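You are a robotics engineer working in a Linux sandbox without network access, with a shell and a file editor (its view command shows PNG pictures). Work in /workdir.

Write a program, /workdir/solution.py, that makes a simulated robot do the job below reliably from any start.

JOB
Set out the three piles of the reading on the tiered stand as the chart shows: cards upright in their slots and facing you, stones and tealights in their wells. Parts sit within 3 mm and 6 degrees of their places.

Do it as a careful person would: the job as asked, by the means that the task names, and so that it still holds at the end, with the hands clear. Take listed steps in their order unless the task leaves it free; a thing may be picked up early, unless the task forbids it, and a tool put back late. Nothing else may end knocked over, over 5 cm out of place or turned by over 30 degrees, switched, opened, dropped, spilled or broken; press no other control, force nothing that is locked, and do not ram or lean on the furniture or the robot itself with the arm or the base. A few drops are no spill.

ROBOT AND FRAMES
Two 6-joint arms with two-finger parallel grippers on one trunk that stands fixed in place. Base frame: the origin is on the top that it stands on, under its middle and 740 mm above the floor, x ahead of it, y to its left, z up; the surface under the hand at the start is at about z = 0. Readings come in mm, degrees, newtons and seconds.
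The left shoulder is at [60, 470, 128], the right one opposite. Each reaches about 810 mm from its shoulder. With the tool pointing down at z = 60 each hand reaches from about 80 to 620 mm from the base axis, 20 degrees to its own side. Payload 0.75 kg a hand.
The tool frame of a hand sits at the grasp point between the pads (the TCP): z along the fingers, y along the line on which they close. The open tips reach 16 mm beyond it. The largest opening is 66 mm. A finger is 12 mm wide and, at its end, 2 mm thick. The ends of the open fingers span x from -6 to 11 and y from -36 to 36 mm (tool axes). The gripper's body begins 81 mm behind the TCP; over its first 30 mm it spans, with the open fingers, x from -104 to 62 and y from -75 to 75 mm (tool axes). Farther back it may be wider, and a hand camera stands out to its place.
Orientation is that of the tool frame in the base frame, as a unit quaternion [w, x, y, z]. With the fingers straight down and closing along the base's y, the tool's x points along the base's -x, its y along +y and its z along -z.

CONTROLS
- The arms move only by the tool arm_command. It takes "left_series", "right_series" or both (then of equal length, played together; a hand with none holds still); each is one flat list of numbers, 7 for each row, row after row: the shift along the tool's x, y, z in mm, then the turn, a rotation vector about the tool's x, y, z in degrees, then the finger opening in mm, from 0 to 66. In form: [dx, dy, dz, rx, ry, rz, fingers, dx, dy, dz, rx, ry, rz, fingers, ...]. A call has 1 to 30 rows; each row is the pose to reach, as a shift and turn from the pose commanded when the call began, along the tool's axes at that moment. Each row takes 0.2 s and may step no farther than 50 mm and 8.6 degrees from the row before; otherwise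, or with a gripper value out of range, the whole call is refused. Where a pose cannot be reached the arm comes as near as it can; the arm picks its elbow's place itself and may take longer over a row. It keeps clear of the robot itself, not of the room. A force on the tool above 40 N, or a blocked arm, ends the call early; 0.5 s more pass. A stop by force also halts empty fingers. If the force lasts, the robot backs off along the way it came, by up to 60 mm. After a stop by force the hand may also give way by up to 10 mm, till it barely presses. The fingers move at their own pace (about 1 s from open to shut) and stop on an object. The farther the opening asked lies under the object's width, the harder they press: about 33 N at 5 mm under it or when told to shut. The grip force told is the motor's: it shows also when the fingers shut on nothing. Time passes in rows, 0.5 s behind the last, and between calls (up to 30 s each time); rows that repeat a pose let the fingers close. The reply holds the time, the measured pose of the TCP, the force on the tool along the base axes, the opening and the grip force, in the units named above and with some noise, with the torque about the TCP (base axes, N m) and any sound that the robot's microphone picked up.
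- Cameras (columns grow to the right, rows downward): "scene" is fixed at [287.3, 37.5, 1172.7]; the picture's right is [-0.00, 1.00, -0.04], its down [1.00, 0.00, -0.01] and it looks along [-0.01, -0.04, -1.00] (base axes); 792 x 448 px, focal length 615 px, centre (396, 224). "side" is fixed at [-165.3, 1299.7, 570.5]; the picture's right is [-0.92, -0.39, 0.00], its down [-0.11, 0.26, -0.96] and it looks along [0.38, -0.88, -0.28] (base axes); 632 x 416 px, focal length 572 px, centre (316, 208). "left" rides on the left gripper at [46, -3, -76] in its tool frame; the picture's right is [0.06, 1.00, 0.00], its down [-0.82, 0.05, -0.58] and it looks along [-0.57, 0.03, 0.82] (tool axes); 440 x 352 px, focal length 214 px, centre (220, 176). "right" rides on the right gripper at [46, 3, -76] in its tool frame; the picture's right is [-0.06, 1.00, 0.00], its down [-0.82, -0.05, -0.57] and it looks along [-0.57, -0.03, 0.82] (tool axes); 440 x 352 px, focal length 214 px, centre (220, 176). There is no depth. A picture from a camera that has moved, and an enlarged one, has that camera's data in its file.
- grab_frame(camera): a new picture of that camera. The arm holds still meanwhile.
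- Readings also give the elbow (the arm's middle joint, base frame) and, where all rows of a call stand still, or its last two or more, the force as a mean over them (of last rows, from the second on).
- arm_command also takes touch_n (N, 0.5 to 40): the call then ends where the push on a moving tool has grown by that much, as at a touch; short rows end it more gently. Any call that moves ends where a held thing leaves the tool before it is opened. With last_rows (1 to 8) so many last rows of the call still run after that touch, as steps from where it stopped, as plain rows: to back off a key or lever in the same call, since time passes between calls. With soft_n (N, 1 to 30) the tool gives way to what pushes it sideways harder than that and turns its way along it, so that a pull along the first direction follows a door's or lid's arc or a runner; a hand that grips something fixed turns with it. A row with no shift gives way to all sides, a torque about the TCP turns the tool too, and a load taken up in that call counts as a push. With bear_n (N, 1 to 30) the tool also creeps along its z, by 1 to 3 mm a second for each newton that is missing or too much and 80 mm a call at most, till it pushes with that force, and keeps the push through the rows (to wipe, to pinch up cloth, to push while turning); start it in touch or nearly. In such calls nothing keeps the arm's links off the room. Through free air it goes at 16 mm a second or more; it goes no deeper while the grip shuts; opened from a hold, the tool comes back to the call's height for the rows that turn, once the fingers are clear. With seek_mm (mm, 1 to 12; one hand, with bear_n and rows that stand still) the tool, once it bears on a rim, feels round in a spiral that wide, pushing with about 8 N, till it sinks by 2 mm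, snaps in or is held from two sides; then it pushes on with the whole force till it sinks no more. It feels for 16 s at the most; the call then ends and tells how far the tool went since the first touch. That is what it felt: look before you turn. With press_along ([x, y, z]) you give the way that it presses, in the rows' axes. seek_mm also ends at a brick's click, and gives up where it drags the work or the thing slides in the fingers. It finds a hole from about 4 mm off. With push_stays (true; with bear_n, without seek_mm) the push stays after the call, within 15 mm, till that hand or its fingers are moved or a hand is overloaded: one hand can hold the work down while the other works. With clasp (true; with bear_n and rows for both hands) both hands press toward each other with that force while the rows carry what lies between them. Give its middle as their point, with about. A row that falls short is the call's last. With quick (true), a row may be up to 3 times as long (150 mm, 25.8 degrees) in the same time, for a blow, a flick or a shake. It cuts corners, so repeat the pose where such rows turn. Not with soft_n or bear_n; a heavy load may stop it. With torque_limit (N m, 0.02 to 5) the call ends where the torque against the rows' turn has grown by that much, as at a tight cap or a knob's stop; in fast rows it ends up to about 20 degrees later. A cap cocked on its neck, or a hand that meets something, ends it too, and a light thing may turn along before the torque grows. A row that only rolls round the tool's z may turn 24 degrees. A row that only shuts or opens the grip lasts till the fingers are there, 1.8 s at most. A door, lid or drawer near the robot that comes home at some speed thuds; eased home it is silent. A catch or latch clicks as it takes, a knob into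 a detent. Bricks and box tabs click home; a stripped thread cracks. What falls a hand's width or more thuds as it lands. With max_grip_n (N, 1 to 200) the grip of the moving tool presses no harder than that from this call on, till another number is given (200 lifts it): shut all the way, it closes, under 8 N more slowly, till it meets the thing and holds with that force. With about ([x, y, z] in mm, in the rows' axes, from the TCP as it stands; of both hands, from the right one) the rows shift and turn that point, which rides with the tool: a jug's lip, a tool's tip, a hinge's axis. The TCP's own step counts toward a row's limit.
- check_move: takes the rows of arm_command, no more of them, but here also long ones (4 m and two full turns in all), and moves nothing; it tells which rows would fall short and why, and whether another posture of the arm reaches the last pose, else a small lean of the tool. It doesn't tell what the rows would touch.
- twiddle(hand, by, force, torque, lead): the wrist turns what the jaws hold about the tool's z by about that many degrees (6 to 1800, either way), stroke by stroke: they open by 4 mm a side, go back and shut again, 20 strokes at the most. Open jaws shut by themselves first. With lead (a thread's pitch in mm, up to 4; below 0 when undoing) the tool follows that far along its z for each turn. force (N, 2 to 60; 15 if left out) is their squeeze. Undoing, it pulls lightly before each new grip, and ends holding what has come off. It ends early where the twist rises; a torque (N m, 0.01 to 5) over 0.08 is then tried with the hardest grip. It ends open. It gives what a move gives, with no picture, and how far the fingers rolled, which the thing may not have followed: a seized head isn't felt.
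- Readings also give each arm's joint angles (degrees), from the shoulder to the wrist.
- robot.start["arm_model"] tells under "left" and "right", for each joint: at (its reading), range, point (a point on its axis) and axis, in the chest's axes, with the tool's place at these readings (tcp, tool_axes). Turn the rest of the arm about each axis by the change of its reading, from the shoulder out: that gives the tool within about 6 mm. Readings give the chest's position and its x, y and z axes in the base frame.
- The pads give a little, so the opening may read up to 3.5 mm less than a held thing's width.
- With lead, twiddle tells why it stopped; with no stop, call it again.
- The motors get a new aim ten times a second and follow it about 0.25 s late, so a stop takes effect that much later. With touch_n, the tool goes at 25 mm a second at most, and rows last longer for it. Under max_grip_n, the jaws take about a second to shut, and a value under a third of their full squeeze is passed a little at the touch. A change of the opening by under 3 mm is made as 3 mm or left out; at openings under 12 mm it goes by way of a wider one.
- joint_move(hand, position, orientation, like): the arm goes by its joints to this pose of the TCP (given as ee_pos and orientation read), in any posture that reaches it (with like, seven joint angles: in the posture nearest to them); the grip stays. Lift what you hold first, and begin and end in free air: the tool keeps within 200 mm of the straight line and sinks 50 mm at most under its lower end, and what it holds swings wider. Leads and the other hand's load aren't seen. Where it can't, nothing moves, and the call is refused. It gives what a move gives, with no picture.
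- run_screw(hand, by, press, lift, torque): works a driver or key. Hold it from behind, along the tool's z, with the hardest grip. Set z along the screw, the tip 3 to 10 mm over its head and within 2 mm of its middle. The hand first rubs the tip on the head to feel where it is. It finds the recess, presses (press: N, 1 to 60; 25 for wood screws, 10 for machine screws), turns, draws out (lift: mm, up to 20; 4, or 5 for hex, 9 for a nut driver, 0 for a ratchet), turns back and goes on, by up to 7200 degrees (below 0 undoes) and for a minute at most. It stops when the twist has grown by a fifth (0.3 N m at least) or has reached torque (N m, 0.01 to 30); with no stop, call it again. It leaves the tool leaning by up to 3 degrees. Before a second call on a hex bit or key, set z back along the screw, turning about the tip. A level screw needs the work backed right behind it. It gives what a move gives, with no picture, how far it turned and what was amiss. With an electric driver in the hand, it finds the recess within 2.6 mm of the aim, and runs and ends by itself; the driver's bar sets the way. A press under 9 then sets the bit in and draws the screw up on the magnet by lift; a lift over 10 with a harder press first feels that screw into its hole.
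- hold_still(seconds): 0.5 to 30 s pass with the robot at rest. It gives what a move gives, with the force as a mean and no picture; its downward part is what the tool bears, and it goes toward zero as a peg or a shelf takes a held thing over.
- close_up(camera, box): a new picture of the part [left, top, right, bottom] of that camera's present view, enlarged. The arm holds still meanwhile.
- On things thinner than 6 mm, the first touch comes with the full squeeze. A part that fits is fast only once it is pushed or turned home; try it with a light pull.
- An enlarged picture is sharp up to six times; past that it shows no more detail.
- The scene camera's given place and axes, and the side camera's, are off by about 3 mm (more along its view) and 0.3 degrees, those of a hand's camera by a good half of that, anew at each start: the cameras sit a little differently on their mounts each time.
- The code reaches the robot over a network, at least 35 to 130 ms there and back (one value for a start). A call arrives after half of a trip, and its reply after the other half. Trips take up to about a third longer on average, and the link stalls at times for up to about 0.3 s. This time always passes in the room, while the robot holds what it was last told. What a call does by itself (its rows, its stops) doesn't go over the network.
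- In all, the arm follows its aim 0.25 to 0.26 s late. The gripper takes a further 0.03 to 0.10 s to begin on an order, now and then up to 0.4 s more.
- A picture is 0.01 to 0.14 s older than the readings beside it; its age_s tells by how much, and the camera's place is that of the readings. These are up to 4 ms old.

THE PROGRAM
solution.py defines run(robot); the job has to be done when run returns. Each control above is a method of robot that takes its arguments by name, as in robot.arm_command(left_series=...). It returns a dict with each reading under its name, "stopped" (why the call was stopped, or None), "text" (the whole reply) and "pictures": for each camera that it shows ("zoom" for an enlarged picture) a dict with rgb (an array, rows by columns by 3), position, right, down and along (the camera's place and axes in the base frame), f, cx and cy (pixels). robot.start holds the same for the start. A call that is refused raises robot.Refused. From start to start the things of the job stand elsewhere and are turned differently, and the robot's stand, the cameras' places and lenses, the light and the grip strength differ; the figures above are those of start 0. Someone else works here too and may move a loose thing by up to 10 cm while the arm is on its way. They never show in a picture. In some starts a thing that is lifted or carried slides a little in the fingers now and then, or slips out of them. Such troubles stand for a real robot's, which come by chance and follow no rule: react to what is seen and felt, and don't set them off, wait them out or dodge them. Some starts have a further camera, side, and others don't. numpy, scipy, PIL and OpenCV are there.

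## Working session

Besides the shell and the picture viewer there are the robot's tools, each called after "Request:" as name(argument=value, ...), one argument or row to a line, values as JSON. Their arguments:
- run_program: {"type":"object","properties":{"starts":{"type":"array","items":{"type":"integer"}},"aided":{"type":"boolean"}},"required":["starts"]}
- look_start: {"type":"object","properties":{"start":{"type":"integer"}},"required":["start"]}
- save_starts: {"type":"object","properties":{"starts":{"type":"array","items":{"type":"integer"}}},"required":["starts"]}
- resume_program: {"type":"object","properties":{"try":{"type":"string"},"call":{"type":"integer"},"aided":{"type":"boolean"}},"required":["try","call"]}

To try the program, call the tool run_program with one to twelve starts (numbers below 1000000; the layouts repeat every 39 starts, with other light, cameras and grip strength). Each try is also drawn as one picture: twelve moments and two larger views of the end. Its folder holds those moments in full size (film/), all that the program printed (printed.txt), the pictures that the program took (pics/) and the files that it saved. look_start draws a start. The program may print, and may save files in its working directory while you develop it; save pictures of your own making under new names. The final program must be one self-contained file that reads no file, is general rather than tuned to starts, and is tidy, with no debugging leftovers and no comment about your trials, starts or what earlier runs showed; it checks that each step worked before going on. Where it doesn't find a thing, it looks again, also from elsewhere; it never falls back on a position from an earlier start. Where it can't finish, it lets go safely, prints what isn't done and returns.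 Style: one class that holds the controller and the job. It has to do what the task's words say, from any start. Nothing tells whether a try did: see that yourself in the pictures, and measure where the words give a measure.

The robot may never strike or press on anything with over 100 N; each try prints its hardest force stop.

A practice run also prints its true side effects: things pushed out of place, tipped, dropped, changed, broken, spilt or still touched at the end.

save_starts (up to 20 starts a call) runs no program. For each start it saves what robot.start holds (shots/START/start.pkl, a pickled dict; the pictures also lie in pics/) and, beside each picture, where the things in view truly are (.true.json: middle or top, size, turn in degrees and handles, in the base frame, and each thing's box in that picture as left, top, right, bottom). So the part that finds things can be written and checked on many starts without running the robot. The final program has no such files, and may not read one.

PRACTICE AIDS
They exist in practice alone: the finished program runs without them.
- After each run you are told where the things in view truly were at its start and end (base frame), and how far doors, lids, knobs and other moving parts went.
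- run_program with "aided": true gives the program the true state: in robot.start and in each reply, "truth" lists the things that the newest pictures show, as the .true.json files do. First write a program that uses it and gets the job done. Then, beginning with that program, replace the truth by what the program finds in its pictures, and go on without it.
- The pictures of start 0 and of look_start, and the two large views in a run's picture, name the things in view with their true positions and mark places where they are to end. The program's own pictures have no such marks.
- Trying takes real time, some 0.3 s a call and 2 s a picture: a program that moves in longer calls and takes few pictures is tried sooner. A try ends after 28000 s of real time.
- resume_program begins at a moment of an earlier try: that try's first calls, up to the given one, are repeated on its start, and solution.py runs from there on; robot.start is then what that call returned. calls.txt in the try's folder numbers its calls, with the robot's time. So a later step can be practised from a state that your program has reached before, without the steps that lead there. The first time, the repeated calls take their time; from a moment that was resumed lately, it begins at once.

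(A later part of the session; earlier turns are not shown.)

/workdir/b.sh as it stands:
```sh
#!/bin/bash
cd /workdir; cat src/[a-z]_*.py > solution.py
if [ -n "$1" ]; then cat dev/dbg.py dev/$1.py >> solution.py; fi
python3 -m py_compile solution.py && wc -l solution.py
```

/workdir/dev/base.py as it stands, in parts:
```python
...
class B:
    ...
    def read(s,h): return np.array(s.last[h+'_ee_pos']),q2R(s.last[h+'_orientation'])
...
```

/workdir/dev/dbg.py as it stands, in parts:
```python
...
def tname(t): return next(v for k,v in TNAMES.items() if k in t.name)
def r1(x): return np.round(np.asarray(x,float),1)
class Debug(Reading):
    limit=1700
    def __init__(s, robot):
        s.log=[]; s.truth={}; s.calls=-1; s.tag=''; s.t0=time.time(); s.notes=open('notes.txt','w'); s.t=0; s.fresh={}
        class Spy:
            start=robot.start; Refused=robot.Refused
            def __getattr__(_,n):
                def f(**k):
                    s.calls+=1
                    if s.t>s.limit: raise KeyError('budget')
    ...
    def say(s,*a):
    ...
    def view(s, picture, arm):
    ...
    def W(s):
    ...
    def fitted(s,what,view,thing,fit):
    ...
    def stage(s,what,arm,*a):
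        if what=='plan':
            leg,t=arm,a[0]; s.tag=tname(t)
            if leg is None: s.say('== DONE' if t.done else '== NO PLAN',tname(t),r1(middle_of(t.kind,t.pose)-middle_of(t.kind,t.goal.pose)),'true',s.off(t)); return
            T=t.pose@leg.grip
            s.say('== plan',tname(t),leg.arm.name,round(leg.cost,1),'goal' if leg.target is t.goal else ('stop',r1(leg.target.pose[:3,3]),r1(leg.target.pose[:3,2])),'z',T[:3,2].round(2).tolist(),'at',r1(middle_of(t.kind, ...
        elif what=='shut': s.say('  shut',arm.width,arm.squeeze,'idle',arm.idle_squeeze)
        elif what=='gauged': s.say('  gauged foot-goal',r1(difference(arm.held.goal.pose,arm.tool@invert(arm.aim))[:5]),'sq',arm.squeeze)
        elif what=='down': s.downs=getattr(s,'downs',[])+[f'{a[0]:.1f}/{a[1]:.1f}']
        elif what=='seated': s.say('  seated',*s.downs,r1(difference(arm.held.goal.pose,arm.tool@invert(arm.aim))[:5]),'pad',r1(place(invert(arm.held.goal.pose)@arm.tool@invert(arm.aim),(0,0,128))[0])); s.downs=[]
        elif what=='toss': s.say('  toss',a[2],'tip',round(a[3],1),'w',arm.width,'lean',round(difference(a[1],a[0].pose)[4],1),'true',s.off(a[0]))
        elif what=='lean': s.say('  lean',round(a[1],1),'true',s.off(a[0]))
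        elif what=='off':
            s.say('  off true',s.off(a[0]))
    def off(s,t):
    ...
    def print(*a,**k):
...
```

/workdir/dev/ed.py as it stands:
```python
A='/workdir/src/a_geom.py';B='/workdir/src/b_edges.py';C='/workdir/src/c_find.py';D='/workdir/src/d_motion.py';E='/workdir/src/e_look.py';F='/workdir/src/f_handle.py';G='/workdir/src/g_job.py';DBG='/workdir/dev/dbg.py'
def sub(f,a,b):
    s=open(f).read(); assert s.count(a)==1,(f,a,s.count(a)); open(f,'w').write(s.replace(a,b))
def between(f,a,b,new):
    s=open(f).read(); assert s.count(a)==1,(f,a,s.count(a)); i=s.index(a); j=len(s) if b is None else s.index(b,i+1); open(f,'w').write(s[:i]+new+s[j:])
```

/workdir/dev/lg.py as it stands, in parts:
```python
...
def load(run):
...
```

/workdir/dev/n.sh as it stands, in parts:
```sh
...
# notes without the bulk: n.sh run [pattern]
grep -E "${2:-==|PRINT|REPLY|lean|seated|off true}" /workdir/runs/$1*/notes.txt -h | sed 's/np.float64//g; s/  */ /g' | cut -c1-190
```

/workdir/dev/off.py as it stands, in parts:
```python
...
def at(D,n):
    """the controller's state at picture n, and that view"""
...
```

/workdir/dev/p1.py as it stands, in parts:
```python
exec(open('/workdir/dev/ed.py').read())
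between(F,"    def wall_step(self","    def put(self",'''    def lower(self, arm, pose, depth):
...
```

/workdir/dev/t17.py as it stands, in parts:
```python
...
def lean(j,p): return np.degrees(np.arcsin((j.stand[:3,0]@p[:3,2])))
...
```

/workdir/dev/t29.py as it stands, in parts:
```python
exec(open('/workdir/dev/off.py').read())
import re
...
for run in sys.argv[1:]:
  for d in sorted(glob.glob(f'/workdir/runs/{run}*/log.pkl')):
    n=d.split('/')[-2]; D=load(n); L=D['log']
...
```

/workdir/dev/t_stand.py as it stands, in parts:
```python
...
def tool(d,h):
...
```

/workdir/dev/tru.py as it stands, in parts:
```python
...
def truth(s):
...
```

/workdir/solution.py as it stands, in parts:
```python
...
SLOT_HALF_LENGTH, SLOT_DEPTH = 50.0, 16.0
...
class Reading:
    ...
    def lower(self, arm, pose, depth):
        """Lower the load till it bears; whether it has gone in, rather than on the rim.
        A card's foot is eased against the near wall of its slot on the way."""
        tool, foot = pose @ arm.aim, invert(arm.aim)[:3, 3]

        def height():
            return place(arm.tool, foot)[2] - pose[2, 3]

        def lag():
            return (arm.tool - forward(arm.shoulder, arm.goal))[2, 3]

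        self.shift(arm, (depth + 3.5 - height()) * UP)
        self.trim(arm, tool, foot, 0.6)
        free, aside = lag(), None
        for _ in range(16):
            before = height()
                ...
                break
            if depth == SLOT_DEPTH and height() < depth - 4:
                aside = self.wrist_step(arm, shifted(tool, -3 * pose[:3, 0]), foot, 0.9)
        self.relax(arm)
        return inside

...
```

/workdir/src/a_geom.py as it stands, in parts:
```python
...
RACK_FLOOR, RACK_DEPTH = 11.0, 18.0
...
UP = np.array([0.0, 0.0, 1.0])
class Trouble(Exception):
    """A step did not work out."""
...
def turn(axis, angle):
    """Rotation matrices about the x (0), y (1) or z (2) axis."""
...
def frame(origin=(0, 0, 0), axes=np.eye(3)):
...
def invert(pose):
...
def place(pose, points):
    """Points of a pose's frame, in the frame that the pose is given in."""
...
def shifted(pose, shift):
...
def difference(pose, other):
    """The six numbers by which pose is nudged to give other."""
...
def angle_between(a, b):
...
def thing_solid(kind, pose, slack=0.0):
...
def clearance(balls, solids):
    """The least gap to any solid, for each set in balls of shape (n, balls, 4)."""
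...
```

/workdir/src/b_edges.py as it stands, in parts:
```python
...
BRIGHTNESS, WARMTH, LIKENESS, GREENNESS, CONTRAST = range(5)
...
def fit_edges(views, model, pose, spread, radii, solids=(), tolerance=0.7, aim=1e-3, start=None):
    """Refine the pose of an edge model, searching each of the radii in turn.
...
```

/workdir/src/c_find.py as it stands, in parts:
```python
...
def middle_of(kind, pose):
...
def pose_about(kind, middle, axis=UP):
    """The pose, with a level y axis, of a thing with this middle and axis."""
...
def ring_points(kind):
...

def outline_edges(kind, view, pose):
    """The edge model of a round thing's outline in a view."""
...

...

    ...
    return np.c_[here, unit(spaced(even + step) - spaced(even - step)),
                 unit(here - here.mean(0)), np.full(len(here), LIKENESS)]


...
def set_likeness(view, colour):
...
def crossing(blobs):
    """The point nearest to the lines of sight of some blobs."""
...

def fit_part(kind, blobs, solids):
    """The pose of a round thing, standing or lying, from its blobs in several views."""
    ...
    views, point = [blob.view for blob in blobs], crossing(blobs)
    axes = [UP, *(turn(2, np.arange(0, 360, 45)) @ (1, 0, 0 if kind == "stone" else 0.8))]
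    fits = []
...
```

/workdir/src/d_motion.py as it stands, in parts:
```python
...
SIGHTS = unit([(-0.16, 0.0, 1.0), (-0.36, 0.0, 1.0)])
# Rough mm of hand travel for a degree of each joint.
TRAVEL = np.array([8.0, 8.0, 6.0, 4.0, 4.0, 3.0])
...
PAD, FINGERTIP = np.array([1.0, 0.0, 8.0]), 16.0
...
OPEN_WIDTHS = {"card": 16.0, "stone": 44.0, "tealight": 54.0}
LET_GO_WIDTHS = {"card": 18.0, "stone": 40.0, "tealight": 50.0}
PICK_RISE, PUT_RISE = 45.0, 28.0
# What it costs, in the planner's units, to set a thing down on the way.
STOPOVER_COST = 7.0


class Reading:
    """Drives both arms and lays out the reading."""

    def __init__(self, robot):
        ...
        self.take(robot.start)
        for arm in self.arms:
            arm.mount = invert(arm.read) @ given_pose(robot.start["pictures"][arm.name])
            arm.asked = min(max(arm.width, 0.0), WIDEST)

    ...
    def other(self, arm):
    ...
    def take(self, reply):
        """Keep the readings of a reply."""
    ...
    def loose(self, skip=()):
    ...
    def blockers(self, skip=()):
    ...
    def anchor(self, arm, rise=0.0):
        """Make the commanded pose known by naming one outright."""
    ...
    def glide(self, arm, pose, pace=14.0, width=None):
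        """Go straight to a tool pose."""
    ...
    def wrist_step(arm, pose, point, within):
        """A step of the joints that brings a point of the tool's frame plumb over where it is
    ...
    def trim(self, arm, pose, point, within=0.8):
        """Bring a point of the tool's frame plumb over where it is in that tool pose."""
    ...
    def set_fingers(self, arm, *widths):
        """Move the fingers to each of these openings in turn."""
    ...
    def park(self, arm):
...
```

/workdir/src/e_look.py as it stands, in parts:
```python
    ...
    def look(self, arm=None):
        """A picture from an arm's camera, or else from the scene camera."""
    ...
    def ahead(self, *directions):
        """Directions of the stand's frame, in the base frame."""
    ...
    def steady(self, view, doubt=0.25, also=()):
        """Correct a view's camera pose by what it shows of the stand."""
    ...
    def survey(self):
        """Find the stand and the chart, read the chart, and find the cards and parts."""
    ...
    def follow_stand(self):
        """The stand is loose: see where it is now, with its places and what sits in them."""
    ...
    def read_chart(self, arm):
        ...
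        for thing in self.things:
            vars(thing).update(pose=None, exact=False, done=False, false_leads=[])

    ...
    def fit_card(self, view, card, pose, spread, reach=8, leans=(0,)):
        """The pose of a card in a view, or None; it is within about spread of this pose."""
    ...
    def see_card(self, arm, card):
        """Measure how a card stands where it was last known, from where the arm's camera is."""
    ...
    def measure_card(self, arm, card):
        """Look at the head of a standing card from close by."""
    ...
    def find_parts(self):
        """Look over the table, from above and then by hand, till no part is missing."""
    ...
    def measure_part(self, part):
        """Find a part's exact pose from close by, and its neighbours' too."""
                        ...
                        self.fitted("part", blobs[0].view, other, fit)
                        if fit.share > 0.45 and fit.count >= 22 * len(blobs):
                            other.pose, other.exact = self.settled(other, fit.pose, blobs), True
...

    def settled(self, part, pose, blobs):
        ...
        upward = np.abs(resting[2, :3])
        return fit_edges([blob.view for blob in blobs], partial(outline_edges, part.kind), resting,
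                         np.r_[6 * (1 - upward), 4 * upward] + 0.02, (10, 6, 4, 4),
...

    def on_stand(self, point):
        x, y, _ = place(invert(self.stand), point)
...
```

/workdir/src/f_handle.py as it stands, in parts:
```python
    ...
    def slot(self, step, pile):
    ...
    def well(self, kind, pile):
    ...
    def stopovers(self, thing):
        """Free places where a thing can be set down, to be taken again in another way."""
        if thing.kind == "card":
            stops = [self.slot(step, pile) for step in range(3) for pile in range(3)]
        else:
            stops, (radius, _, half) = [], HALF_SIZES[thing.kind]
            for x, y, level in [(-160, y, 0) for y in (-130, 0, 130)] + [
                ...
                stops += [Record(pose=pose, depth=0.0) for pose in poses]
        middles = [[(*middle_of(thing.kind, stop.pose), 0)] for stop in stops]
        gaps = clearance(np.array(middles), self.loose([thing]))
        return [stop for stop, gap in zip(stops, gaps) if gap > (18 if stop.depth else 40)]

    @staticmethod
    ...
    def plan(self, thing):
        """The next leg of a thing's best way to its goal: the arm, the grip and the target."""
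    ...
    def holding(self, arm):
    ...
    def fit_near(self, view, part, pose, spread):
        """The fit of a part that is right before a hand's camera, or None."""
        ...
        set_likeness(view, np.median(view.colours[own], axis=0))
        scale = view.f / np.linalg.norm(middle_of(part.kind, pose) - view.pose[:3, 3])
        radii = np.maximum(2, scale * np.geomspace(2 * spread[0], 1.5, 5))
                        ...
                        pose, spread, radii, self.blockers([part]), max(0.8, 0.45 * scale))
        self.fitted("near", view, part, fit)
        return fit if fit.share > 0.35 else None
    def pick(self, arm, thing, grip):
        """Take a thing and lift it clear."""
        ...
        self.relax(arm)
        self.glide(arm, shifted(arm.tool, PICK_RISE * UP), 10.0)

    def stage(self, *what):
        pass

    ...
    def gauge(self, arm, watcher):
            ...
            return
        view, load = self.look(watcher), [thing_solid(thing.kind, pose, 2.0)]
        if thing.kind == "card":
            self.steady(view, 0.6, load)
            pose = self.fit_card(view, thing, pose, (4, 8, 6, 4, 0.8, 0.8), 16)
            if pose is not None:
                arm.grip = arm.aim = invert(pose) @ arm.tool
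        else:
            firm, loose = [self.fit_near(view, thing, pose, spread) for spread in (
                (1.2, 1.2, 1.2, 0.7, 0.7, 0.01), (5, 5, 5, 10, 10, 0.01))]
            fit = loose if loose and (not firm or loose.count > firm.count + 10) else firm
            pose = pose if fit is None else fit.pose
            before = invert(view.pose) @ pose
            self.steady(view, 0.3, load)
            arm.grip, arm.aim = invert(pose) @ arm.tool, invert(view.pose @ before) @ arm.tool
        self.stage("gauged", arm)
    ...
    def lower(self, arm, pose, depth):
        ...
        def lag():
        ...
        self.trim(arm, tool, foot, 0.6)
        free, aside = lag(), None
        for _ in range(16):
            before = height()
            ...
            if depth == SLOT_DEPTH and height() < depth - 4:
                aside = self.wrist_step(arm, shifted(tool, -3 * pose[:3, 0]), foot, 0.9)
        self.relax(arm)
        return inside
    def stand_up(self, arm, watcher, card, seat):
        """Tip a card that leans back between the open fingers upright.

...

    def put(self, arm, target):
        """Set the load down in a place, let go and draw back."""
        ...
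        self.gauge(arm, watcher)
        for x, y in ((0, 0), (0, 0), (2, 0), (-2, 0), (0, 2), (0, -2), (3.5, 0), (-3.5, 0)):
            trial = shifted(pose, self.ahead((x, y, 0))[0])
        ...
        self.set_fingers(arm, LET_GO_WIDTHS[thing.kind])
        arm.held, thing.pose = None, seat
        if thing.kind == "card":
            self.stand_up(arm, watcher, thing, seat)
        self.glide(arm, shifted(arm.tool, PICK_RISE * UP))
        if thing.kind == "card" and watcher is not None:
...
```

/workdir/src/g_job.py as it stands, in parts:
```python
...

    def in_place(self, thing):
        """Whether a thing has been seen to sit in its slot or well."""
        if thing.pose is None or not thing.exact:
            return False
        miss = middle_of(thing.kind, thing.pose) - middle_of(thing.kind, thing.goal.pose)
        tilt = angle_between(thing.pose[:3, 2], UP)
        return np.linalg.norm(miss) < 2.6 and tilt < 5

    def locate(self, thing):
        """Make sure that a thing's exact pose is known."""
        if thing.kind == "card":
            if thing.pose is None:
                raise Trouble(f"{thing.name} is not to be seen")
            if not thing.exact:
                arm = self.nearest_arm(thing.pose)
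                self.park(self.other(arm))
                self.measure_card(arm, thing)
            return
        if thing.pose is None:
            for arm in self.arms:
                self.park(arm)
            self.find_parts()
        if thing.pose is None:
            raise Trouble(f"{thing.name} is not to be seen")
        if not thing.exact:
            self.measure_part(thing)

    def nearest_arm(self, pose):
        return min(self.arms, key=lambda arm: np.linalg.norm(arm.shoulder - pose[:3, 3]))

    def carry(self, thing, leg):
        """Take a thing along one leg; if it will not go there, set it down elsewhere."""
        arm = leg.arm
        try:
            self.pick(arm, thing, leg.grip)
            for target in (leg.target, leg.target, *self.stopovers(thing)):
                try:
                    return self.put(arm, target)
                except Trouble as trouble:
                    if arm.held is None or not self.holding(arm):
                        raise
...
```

```bash
cd /workdir && python3 - <<'E'
exec(open('dev/ed.py').read())
sub(C,"def outline_edges(kind, view, pose):","def outline_edges(kind, tone, view, pose):")
sub(C,"np.full(len(here), LIKENESS)]","np.full(len(here), tone)]")
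between(C,"def fit_part(kind",None,'''def fit_outline(kind, views, pose, spread, solids, reach, aim=1e-3):
    """Lay a round thing's outline on some views, from up to reach off.  The rim of a stone
    mirrors what is around it, so its own colour only leads the way."""
    scale = views[0].f / np.linalg.norm(middle_of(kind, pose) - views[0].pose[:3, 3])
    radii, tolerance = np.maximum(2, scale * np.geomspace(reach, 1.6, 5)), max(0.8, 0.55 * scale)
    fit = fit_edges(views, partial(outline_edges, kind, LIKENESS), pose, spread, radii, solids,
                    tolerance, aim)
    if kind == "stone":
        fit = fit_edges(views, partial(outline_edges, kind, CONTRAST), pose, spread, radii[-2:],
                        solids, 1.4 * tolerance, aim, fit.pose)
    return fit


def fit_part(kind, blobs, solids):
    """The pose of a round thing, standing or lying, from its blobs in several views."""
    for blob in blobs:
        set_likeness(blob.view, blob.colour)
    views, point = [blob.view for blob in blobs], crossing(blobs)
    axes = [UP, *(turn(2, np.arange(0, 360, 45)) @ (1, 0, 0 if kind == "stone" else 0.8))]
    fits = []
    for axis in axes:
        start = pose_about(kind, point, axis)
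        start = shifted(start, point - place(start, ring_points(kind).mean(0) * 0.9))
        fits.append(fit_outline(kind, views, start, (8, 8, 8, 25, 25, 1), solids, 7.0, 0.25))
    return max(fits, key=lambda fit: fit.count + 3 * fit.pose[2, 2])
''')
between(E,"        return fit_edges([blob.view for blob in blobs], partial(outline_edges","    def on_stand",'''        return fit_outline(part.kind, [blob.view for blob in blobs], resting,
                           np.r_[6 * (1 - upward), 4 * upward] + 0.02, self.blockers([part]),
                           4.5, 0.25).pose

''')
sub(E,"""                        if fit.share > 0.45 and fit.count >= 22 * len(blobs):""","""                        least = 0.55 if other is part else 0.8
                        if fit.share > least and fit.count >= 48 * least * len(blobs):""")
between(F,"        scale = view.f / np.linalg.norm(middle_of(part.kind, pose)",'        self.fitted("near"','''        fit = fit_outline(part.kind, [Record(**{**vars(view), "balls": ()})], pose, spread,
                          self.blockers([part]), 2 * spread[0])
''')
E
cat > dev/t30.py <<'E'
exec(open('/workdir/dev/off.py').read())
src=open('/workdir/src/c_find.py').read()
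new=fit_outline
exec(src[src.index('def fit_outline'):src.index('def fit_part')].replace('kind == "stone"','False')); old=fit_outline
R=[]
for run in sys.argv[1:]:
  for d in sorted(glob.glob(f'/workdir/runs/{run}*/log.pkl')):
    n=d.split('/')[-2]; D=load(n); L=D['log']
    y0=round(D['stand'][1,3]/50)*50; W=frame((291,y0,0))@invert(D['stand'])
    for i,l in enumerate(L[:200]):
        if l['camera']=='scene' or not l['things'] or 'marker' not in l['tag']: continue
        j,v=at(D,i); arm=j.arms[v.camera=='right']; part=next(t for t in j.things if tname(t)==v.tag); T=v.truth.get(v.tag)
        if part.pose is None or not T: continue
        pose=arm.tool@invert(arm.grip) if arm.held else part.pose
        if np.linalg.norm(middle_of('stone',pose)-v.pose[:3,3])>170: continue
        out=[]
        for fit_outline in(old,new):
          for spread in (((1.2,1.2,1.2,.7,.7,.01),(5,5,5,10,10,.01)) if arm.held else [(4,4,4,1,1,1)]):
            f=j.fit_near(v,part,pose,spread)
            out.append('None' if f is None else f"{f.count} {r1(middle_of('stone',W@f.pose)-T['centre'])} {angle_between(f.pose[:3,2],UP)-T['tilt']:.0f}")
        print(n[4:],i,v.tag[:4],'H' if arm.held else ' ',' | '.join(out).replace('  ',' '))
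E
python3 dev/t30.py 019
```

```text
start0 32 rose   59 [0.2 0.5 1.6] 0 | 60 [ 0.  0.1 -0.4] 0
start0 33 rose H 39 [0.3 0.6 0.9] 1 | 42 [ 0.7 -0.5 -1.2] 3 | 51 [0.4 0.4 0.5] 0 | 53 [ 0.8 -0.6 -1.6] 3
start0 34 rose H 45 [ 0. -0.2 1.2] -1 | 46 [ 0.3 -1. -0.3] 1 | 54 [ 0. -0.3 0.8] -1 | 54 [ 0.4 -1.4 -1.2] 2
start0 63 jade   53 [1.4 0.6 1.4] 1 | 60 [1.5 0.7 1. ] 1
start0 66 jade   50 [1.4 0.6 1.5] 1 | 59 [1.4 0.6 1.2] 1
start0 67 jade H 31 [ 2.3 -0.9 -3.7] 2 | 36 [ 2.6 -0.9 -4.4] 0 | 48 [ 2. -1.1 -3.3] 2 | 49 [ 2.7 -1.3 -4.6] 3
start0 68 jade H 36 [ 1.7 -0.3 -3.3] 2 | 36 [ 1.8 -0.4 -3.2] 1 | 51 [ 1.8 -0.3 -3.2] 2 | 53 [ 1.9 -0.4 -3.5] 3
start0 71 jade   58 [ 1.5 -1.1 -1.6] 1 | 59 [ 1.5 -1.1 -1.5] 1
start0 72 jade H None | 40 [ 4.4 1. -4. ] 3 | 25 [-0.8 -2.9 -3.4] -1 | 51 [ 4.2 0.9 -3.9] 1
start0 73 jade H 35 [ 3.6 0.7 -3.4] -4 | 34 [ 3.2 0.9 -3.2] 2 | 50 [ 3.5 0.9 -3.3] -4 | 47 [ 3.  0.5 -3.1] 0
start0 78 lapi   58 [ 4.4 -0.5 -15.3] 1 | 57 [ 4.2 -0.5 -14.3] 1
start0 81 lapi   58 [ 1.8 -0.2 -0.1] 1 | 58 [ 1.8 -0.2 -0.3] 1
start0 82 lapi H 23 [-0.4 -0.3 1.6] -1 | 35 [ 2.4 -3.3 -0.4] 2 | 32 [-0. -0.8 1.3] -1 | 47 [ 2.5 -3.3 -0.3] 2
start0 83 lapi H 24 [0.1 0.1 1.8] -1 | 38 [ 2.2 -1.8 0.8] 4 | 24 [ 0.3 -0.2 1.7] -1 | 49 [ 2.5 -2.3 0.7] 4
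start0 84 lapi H 36 [ 2.4 -1.7 0.2] -5 | 37 [ 1.3 -1.8 0.5] 2 | 41 [ 2.5 -1.9 0.3] -5 | 45 [ 1.5 -2.1 0.6] -0
start13 32 rose   60 [-0.8 -0.9 1.7] 0 | 60 [-0.5 -1.3 0.5] 0
start13 33 rose H 45 [ 0. -0.4 0.7] 1 | 45 [ 0.3 -1. -0.3] 2 | 55 [ 0.1 -0.6 0.2] 1 | 55 [ 0.4 -1.3 -1. ] 3
start13 34 rose H 44 [ 0.1 -0.2 1. ] -1 | 47 [ 0.4 -1. -0.3] 1 | 54 [ 0.1 -0.4 0.7] -1 | 56 [ 0.4 -1.3 -0.8] 1
start13 72 lapi   60 [-0.  0.8 -1.2] 1 | 60 [ 0.3 0.8 -1.8] 1
start13 73 lapi H 43 [ 0.4 -2.1 0.7] 2 | 46 [ 0.4 -2.6 -0.9] 1 | 50 [ 0.3 -2.1 0.5] 2 | 44 [ 0.3 -2.6 -0.7] -0
start13 74 lapi H 42 [-0.2 -2.9 -0.3] 2 | 42 [-0.3 -3.1 -1. ] 0 | 44 [-0.2 -2.9 -0.1] 2 | 51 [-0.3 -3.3 -1.2] -0
start13 77 lapi   54 [-0.2 -0.9 -4.3] 1 | 60 [-0.1 -1.1 -3.9] 1
start13 78 lapi H 34 [-1.8 -3.3 -2.2] -0 | 41 [-2. -4.5 -2.8] 1 | 43 [-0.1 -1.3 -0.6] -0 | 44 [-1.1 -3.7 -2.2] 1
start13 79 lapi H 29 [-2. -3.6 -1.3] -2 | 31 [-1.4 -3.3 -1.1] -1 | 44 [-1.8 -4.1 -1.1] -1 | 39 [-1.3 -4. -1. ] 2
start13 82 jade   None | None
start13 85 jade   56 [-0.7 -0.7 -3.5] 1 | 60 [-0.5 -0.6 -3.5] 1
start13 86 jade H None | 34 [ 1.5 1. -3.5] 6 | 42 [-0.6 1.6 2.4] 0 | 54 [ 0.9 1.2 -2.2] 3
start13 87 jade H 40 [ 1.6 0.3 -2.8] 5 | 40 [ 1.5 0.3 -2.5] 4 | 45 [ 1.6 0.4 -2.8] 5 | 51 [ 1.5 0.4 -2.6] 5
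start13 90 jade   58 [-0.2 0.4 0.2] 1 | 60 [-0.3 0.5 0.4] 1
start13 91 jade H 29 [2.2 1. 0.8] -2 | 37 [1.7 2.3 0.4] 4 | 53 [1.1 0.6 1.5] -2 | 52 [1.3 1.1 1.2] -1
start13 92 jade H 35 [ 1.1 1.5 -0.6] -2 | 37 [ 1.9 3.1 -1.7] 3 | 42 [ 0.7 1.6 -0.5] -1 | 47 [ 1.1 2.3 -1. ] -1
start22 36 jade   46 [ 1.1  4.4 -13.2] 0 | 55 [ 1.2  4.3 -12.4] 1
start22 37 jade H 40 [ 1.3 0.4 -1.5] 0 | 41 [-0.  0.9 -5.9] 4 | 46 [ 1.2 0.4 -1.6] 0 | 50 [ 0.5 0.7 -4.1] 3
start22 38 jade H 43 [ 1.2 0.7 -0.8] -0 | 43 [ 1.1 0.8 -1.2] 0 | 49 [ 1.1 0.6 -1.1] -1 | 53 [ 0.6 0.9 -3. ] 1
start22 43 rose   60 [1.7 0.2 0.7] 0 | 60 [ 1.8 0. -0.5] 0
start22 44 rose H 37 [0.9 0.2 1.3] -1 | 28 [ 3.7 -0.6 7.1] 11 | 54 [1. 0.3 0.7] -0 | 39 [ 4.1 -0.2 5.7] 12
start22 45 rose H 34 [ 0.6 -0.2 -0.1] 0 | 40 [ 0.6 0.7 -1.7] 3 | 55 [ 0.7 0. -0.6] 0 | 53 [ 0.8 0.3 -1.3] 2
start22 64 lapi   60 [ 1.4 -0.9 0.5] 1 | 60 [ 1.4 -1.  0.3] 0
start22 65 lapi H 42 [ 1.3 -1.1 -1.6] 0 | 45 [ 1.5 -2.2 -2.2] 3 | 49 [ 1.2 -0.9 -1.2] 0 | 47 [ 1.4 -1.3 -1.4] 1
start22 66 lapi H 41 [ 0.9 -0.4 -1.1] -1 | 46 [ 1.5 -2.5 -1.9] 9 | 44 [ 0.9 -0.4 -0.9] -1 | 53 [ 1.3 -1.9 -1.4] 6
start22 69 lapi   42 [-0.1 -0.1 0.3] 1 | 41 [ 0.2 -0.1 -0.2] 1
start22 70 lapi H 30 [-0.2 -1.  1.9] -1 | 37 [ 3.1 4.8 -9.4] 12 | 36 [ 0. -1.  1.8] -0 | 47 [ 2.7 3.1 -6.4] 8
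start22 71 lapi H 34 [-0.3 -1.3 1.7] -1 | 38 [ 0.5 1. -2.6] 4 | 38 [-0.1 -1.3 1.6] -1 | 46 [ 0.2 0.3 -1.6] 2
start7 42 rose   58 [1. 0.6 0. ] 0 | 60 [ 1.2 0.2 -1.1] 0
start7 43 rose H 48 [0.8 1.2 0.3] 0 | 47 [ 1.  0.4 -1.2] 2 | 55 [ 0.9 1. -0.1] 0 | 54 [ 1.1 0.1 -1.7] 2
start7 44 rose H 47 [1.4 0.1 0.3] -1 | 49 [ 1.6 -0.6 -1. ] 1 | 55 [1.4 0. 0.1] -1 | 56 [ 1.6 -0.8 -1.3] 1
start7 68 lapi   59 [ 1.8 -0.8 0.6] 0 | 59 [ 1.8 -0.8 0.5] 0
start7 71 lapi   57 [ 2. -0.7 0.5] 1 | 57 [ 2. -0.7 0.5] 0
start7 74 lapi   58 [ 2. -0.5 0.5] 1 | 59 [ 2. -0.5 0.5] 0
start7 77 lapi   59 [ 1.8 -0.8 0.3] 1 | 59 [ 1.8 -0.8 0.2] 0
start7 80 lapi   59 [ 1.9 -0.6 0.4] 1 | 60 [ 1.9 -0.6 0.4] 0
start7 83 lapi   58 [ 1.8 -0.7 0.4] 1 | 59 [ 1.8 -0.7 0.4] 0
start7 128 lapi   57 [ 1.9 -1.1 -0. ] 0 | 58 [ 1.9 -1.1 -0.2] 0
start7 129 lapi H 31 [ 0.1 -0.1 -1.2] 0 | 47 [-1.  0.5 -6.2] 2 | 36 [ 0.6 -0.1 -0.2] 0 | 56 [-0.8 0.5 -5.7] 2
start7 130 lapi H 46 [-0.4 0.2 -5.9] -2 | 47 [-0.4 0.1 -5.4] 1 | 56 [-0.2 0.2 -5.2] -2 | 55 [-0.2 0.2 -5.1] -1
```

```bash
cd /workdir && grep -E " p(35|36|37)\]" runs/019_start22/notes.txt | sed 's/np.float64//g; s/  */ /g' | cut -c1-170;  grep -E " p(76|77|78|79|80)\]" runs/019_start0/notes.txt | sed 's/np.float64//g; s/  */ /g' | cut -c1-170; python3 dev/st.py 'jade' 019_start22;  python3 dev/st.py 'lapis' 019_start0 | cut -c1-400
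```

```text
[93 t=173 p35] fit part jade marker right 55 0.46 err [ 1.5 -0.2 -2.9] tilt 2.7/0
[93 t=173 p35] == plan jade marker right 0.3 goal z [0.07, -0.25, -0.97] at [ 339.6 -365.8 30. ] off [ 108.8 -415.5 -10. ]
[95 t=177 p36] fit near jade marker right 44 0.73 err [ 1.1 4.5 -13.4] tilt 0.0/0
[98 t=182 p36] shut 27.4 33.3 idle 25.8
[102 t=190 p37] fit near jade marker right 40 0.67 err [ 1.3 0.4 -1.7] tilt 0.3/0
[102 t=190 p37] fit near jade marker right 38 0.63 err [-0.2 1. -6.3] tilt 4.7/0
[102 t=190 p37] steady right 19 0.68 [-0.2 1.1 -0.4 0. 0.1 -0.2]
[102 t=190 p37] gauged foot-goal [-1.8 -0.2 35. 0. -0.3] sq 32.7
[276 t=495 p77] fit part lapis marker left 86 0.72 err [ 1. 1.2 -5.1] tilt 1.9/0
[276 t=495 p77] == plan lapis marker left 0.4 goal z [-0.25, 0.06, -0.97] at [506.1 351.3 21. ] off [279.8 434.6 -19. ]
[278 t=498 p78] fit near lapis marker left 57 0.95 err [ 4.4 -0.5 -15.4] tilt 0.8/0
[280 t=502 p78] shut 26.8 32.8 idle 23.2
[283 t=508 p78] REPLY stopped in row 7 (left hand): the held thing left the tool; the commanded pose is now the measured one [] [28.9, 25.2, 0.0, 64.1, -0.3, 79.5, 20.8] 
[283 t=508 p78] ANCHOR left [0. 0. 0. 0. 0. 0.]
[286 t=512 p78] PRINT the left arm was stopped in row 7 (left hand): the held thing left the tool; the commanded pose is now the measured one
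[290 t=519 p80] fit part lapis marker left 118 0.98 err [0.1 0.6 1. ] tilt 88.2/89
[290 t=519 p80] == plan lapis marker left 5.4 goal z [-0.5, -0.34, -0.79] at [544.7 318.4 14.5] off [318.4 401.7 -25.5]
019_start22 jade marker 12: 335,-366,30/0 190:jade 224,48,76/0 192:jade 224,46,55/1 218:jade 226,50,40/0 658:star 225,50,40/0 699:star 226,50,40/0 714:star 225,50,40/0 1092:flame 227,50,40/0 1240:heart 228,51,40/0 1262:heart 230,51,40/0 1277:heart 231,51,40/0 1298:heart 235,52,40/0 1335:heart 239,53,40/0 1358:heart 241,54,40/0 1597:river 241,53,40/0 1805:river 242,53,40/0 1887:river 259,56,40/0 1923:river 264,56,40/0 2027:river 265,56,40/0 2369:river 265,55,40/0 2491:river 266,55,40/0 2587:river 266,56,40/0 2697:sun 266,55,40/0 2732:key 266,56,40/0 2818:key 265,56,40/0
019_start0 lapis marker 13: 506,347,21/0 514:lapis 545,314,15/89 542:lapis 226,-86,71/1 543:lapis 225,-86,58/1 545:lapis 223,-84,59/5 569:lapis 225,-87,40/0 917:star 224,-87,40/0 934:star 223,-86,40/0 935:star 222,-86,40/0 970:star 221,-86,40/0 991:star 216,-85,40/0 1009:star 213,-84,40/0 1050:star 211,-83,40/0 1070:star 211,-84,40/0 1137:star 211,-83,40/0 1140:star 211,-84,40/0 1141:star 210,-84,
```

```bash
cd /workdir && python3 - <<'E'
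exec(open('dev/ed.py').read())
sub(D,"""PICK_RISE, PUT_RISE = 45.0, 28.0
""","""PICK_RISE, PUT_RISE = 45.0, 28.0
# Where else to try, ahead and to the left, when a thing comes down on the rim of its place.
SEARCH = [(0, 0), (0, 0), (2, 0), (-2, 0), (0, 2.5), (0, -2.5), (2, 3), (-2, -3), (2, -3), (-2, 3),
          (3.5, 0), (-3.5, 0)]
# Seconds within which a card that is not quite plumb sinks into a plain lean.
SETTLING_TIME = 210.0
""")
sub(D,"""        for arm in self.arms:
            if arm.name + "_ee_pos" in reply:""","""        self.time = reply["t"]
        for arm in self.arms:
            if arm.name + "_ee_pos" in reply:""")
sub(E,"vars(thing).update(pose=None, exact=False, done=False, false_leads=[])","vars(thing).update(pose=None, exact=False, done=False, plumb=True, let_go=0.0,\n                               false_leads=[])")
sub(F,"""            self.steady(view, 0.6, load)
            pose = self.fit_card(view, thing, pose, (4, 8, 6, 4, 0.8, 0.8), 16)
            if pose is not None:
                arm.grip = arm.aim = invert(pose) @ arm.tool
""","""            pose = self.fit_card(view, thing, pose, (4, 8, 6, 4, 0.8, 0.8), 16)
            if pose is not None:
                pose = shifted(pose, self.ahead((0, SIDE_VIEW_BIAS * arm.side, 0))[0])
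                arm.grip = arm.aim = invert(pose) @ arm.tool
""")
sub(D,"""# Rough mm of hand""","""# Seen from aslant, a card seems this much nearer along its width than it is.
SIDE_VIEW_BIAS = 0.8
# Rough mm of hand""")
sub(F,"""        view, load = self.look(watcher), [thing_solid(thing.kind, pose, 2.0)]
""","""        view = self.look(watcher)
""")
sub(F,"""            before = invert(view.pose) @ pose
            self.steady(view, 0.3, load)
""","""            before = invert(view.pose) @ pose
            self.steady(view, 0.3, [thing_solid(thing.kind, pose, 2.0)])
""")
sub(F,"loose.count > firm.count + 10","loose.count > firm.count + 12")
sub(F,"""        free, aside = lag(), None
""","""        free, entry, aside = lag(), None, None
""")
sub(F,"""                aside = self.wrist_step(arm, shifted(tool, -3 * pose[:3, 0]), foot, 0.9)
""","""                entry = arm.tool if entry is None else entry
                aside = self.wrist_step(arm, shifted(entry, -3 * pose[:3, 0]), foot, 0.9)
""")
between(F,'''        """Tip a card that leans back''',"    def put(",'''        """Tip a card that leans back between the open fingers upright; whether it is.

        Its slot leaves a card room to lean too far, and it stays up only if it is quite
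        plumb.  With its foot at the near wall, that wall stops it just there.
        """
        tip = np.array([1.0, 0.0, FINGERTIP])
        off = place(invert(seat) @ arm.tool, tip)[0]
        self.trim(arm, shifted(arm.tool, (-2.8 - off) * seat[:3, 0]), tip, 0.6)
        for width in (12.0, 9.5, 7.0, 4.5):
            self.set_fingers(arm, width, LET_GO_WIDTHS["card"])
            if watcher is not None:
                self.see_card(watcher, card)
            self.stage("toss", arm, card, seat, width, place(invert(seat) @ arm.tool, tip)[0])
            if not card.exact or difference(seat, card.pose)[4] < 0.9:
                break
        return not card.exact or -0.35 < difference(seat, card.pose)[4] < 0.9

''')
sub(F,"for x, y in ((0, 0), (0, 0), (2, 0), (-2, 0), (0, 2), (0, -2), (3.5, 0), (-3.5, 0)):","for x, y in SEARCH:")
sub(F,"""        arm.held, thing.pose = None, seat
        if thing.kind == "card":
            self.stand_up(arm, watcher, thing, seat)
""","""        arm.held, thing.pose, thing.let_go = None, seat, self.time
        if thing.kind == "card":
            thing.plumb = self.stand_up(arm, watcher, thing, seat)
""")
sub(F,"""        self.glide(arm, shifted(arm.tool, PICK_RISE * UP), 10.0)

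    def stage""","""        self.glide(arm, shifted(arm.tool, PICK_RISE * UP), 10.0)
        self.follow_stand()

    def stage""")
sub(F,"""        middles = [[(*middle_of(thing.kind, stop.pose), 0)] for stop in stops]
        gaps = clearance(np.array(middles), self.loose([thing]))
        return [stop for stop, gap in zip(stops, gaps) if gap > (18 if stop.depth else 40)]
""","""        return [stop for stop in stops if self.vacant(thing, stop)]

    def vacant(self, thing, target):
        middle = np.array([[(*middle_of(thing.kind, target.pose), 0)]])
        return clearance(middle, self.loose([thing]))[0] > (14 if target.depth else 40)
""")
sub(F,"""            stops = [self.slot(step, pile) for step in range(3) for pile in range(3)]
""","""            stops = [self.slot(step, pile) for step in range(3) for pile in range(3)]
            stops += [Record(pose=rack, depth=RACK_DEPTH) for rack in self.racks]
""")
between(G,"    def in_place(",None,'''    def in_place(self, thing):
        """Whether a thing has been seen to sit in its slot or well."""
        if thing.pose is None or not thing.exact:
            return False
        miss = middle_of(thing.kind, thing.pose) - middle_of(thing.kind, thing.goal.pose)
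        tilt = angle_between(thing.pose[:3, 2], UP)
        return np.linalg.norm(miss) < 3 and tilt < (1.5 if thing.kind == "card" else 6)

    def locate(self, thing):
        """Make sure that a thing's exact pose is known."""
        if thing.kind == "card":
            if thing.pose is None:
                raise Trouble(f"{thing.name} is not to be seen")
            if not thing.exact:
                arm = self.nearest_arm(thing.pose)
                self.park(self.other(arm))
                self.measure_card(arm, thing)
            return
        if thing.pose is None:
            for arm in self.arms:
                self.park(arm)
            self.find_parts()
        if thing.pose is None:
            thing.false_leads.clear()
            raise Trouble(f"{thing.name} is not to be seen")
        if not thing.exact:
            self.measure_part(thing)

    def nearest_arm(self, pose):
        return min(self.arms, key=lambda arm: np.linalg.norm(arm.shoulder - pose[:3, 3]))

    def carry(self, thing, leg):
        """Take a thing along one leg; if it will not go there, set it down elsewhere."""
        arm = leg.arm
        try:
            self.pick(arm, thing, leg.grip)
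            stops = sorted(self.stopovers(thing),
                           key=lambda stop: np.linalg.norm((stop.pose - thing.pose)[:3, 3]))
            for target in (leg.target, leg.target, *stops):
                try:
                    return self.put(arm, target)
                except Trouble as trouble:
                    if arm.held is None or not self.holding(arm):
                        raise
                    print(trouble)
        finally:
            self.free_hand(arm)

    def free_hand(self, arm):
        """After a mishap, open an empty hand and draw it back."""
        if arm.adrift:
            self.anchor(arm)
        if arm.held is not None:
            thing, arm.held = arm.held, None
            thing.exact = False
            self.stage("lost", arm, thing)
            self.set_fingers(arm, OPEN_WIDTHS[thing.kind])
            self.glide(arm, shifted(arm.tool, PICK_RISE * UP))

    def bring(self, thing):
        """Bring a thing to its place, leg by leg, and see that it sits there."""
        for _ in range(6):
            unseen = thing.pose is None
            try:
                self.locate(thing)
                thing.done = thing.plumb and self.in_place(thing)
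                leg = None if thing.done or not self.vacant(thing, thing.goal) else self.plan(thing)
                self.stage("plan", leg, thing)
                if leg is None:
                    return
                self.carry(thing, leg)
            except Trouble as trouble:
                print(trouble)
                if unseen and thing.pose is None:
                    return

    def in_turn(self):
        """What is left to do: the parts first, then the cards, the longest reach first."""
        def rank(thing):
            if thing.pose is None:
                return 2, 0
            if thing.kind != "card":
                return 0, thing.pose[0, 3]
            return 1, -np.linalg.norm((self.nearest_arm(thing.pose).shoulder
                                       - thing.goal.pose[:3, 3])[:2])

        return sorted((thing for thing in self.things if not thing.done), key=rank)

    def inspect(self):
        """Look once more at all that has been set down, when it has had time to settle."""
        for arm in self.arms:
            self.park(arm)
        self.follow_stand()
        placed = sorted((thing for thing in self.things if thing.done),
                        key=lambda thing: (thing.kind == "card", thing.let_go))
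        for thing in placed:
            thing.exact = False
        for thing in placed:
            while thing.kind == "card" and self.time < thing.let_go + SETTLING_TIME:
                self.take(self.robot.hold_still(seconds=30))
            try:
                self.locate(thing)
            except Trouble as trouble:
                print(trouble)
            thing.done = self.in_place(thing)
            self.stage("plan", None, thing)

    def lay_out(self):
        try:
            self.survey()
            for _ in range(4):
                for thing in self.in_turn():
                    self.bring(thing)
                self.inspect()
                if not self.in_turn():
                    break
        except (Trouble, self.robot.Refused) as trouble:
            print(f"Giving up: {trouble}")
        for arm in self.arms:
            try:
                self.park(arm)
            except (Trouble, self.robot.Refused) as trouble:
                print(trouble)
        left = [thing.name for thing in self.in_turn()] if self.things else ["the whole reading"]
        print("Not done: " + ", ".join(left) if left else "The reading is set out.")


def run(robot):
    Reading(robot).lay_out()
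''')
sub(DBG,"""        elif what=='lean':""","""        elif what=='lost':
            s.say('  LOST',tname(a[0]),'tool',r1(arm.tool[:3,3]))
        elif what=='lean':""")
sub(DBG,"limit=1700","limit=2100")
E
grep -n "RACK_DEPTH\|RACK_FLOOR" src/*.py; python3 -c "
import pickle;s=pickle.load(open('shots/0/start.pkl','rb'));print(s['t'],type(s['t']))"
```

```text
src/a_geom.py:33:RACK_FLOOR, RACK_DEPTH = 11.0, 18.0
src/c_find.py:105:            plane = middle @ frame((x, 0, RACK_FLOOR + CARD_HEIGHT), turn(2, yaw))
src/d_motion.py:104:        return solids + [solid(rack, (-10, -57, -10), (10, 57, RACK_DEPTH)) for rack in self.racks]
src/f_handle.py:18:            stops += [Record(pose=rack, depth=RACK_DEPTH) for rack in self.racks]
0.0 <class 'float'>
```

```bash
cd /workdir && python3 - <<'E'
exec(open('dev/ed.py').read())
sub(F,"if depth == SLOT_DEPTH and height() < depth - 4:","if arm.held.kind == \"card\" and height() < depth - 4:")
E
./b.sh full; python3 -m pyflakes solution.py 2>/dev/null | head
```

```text
2102 solution.py
```

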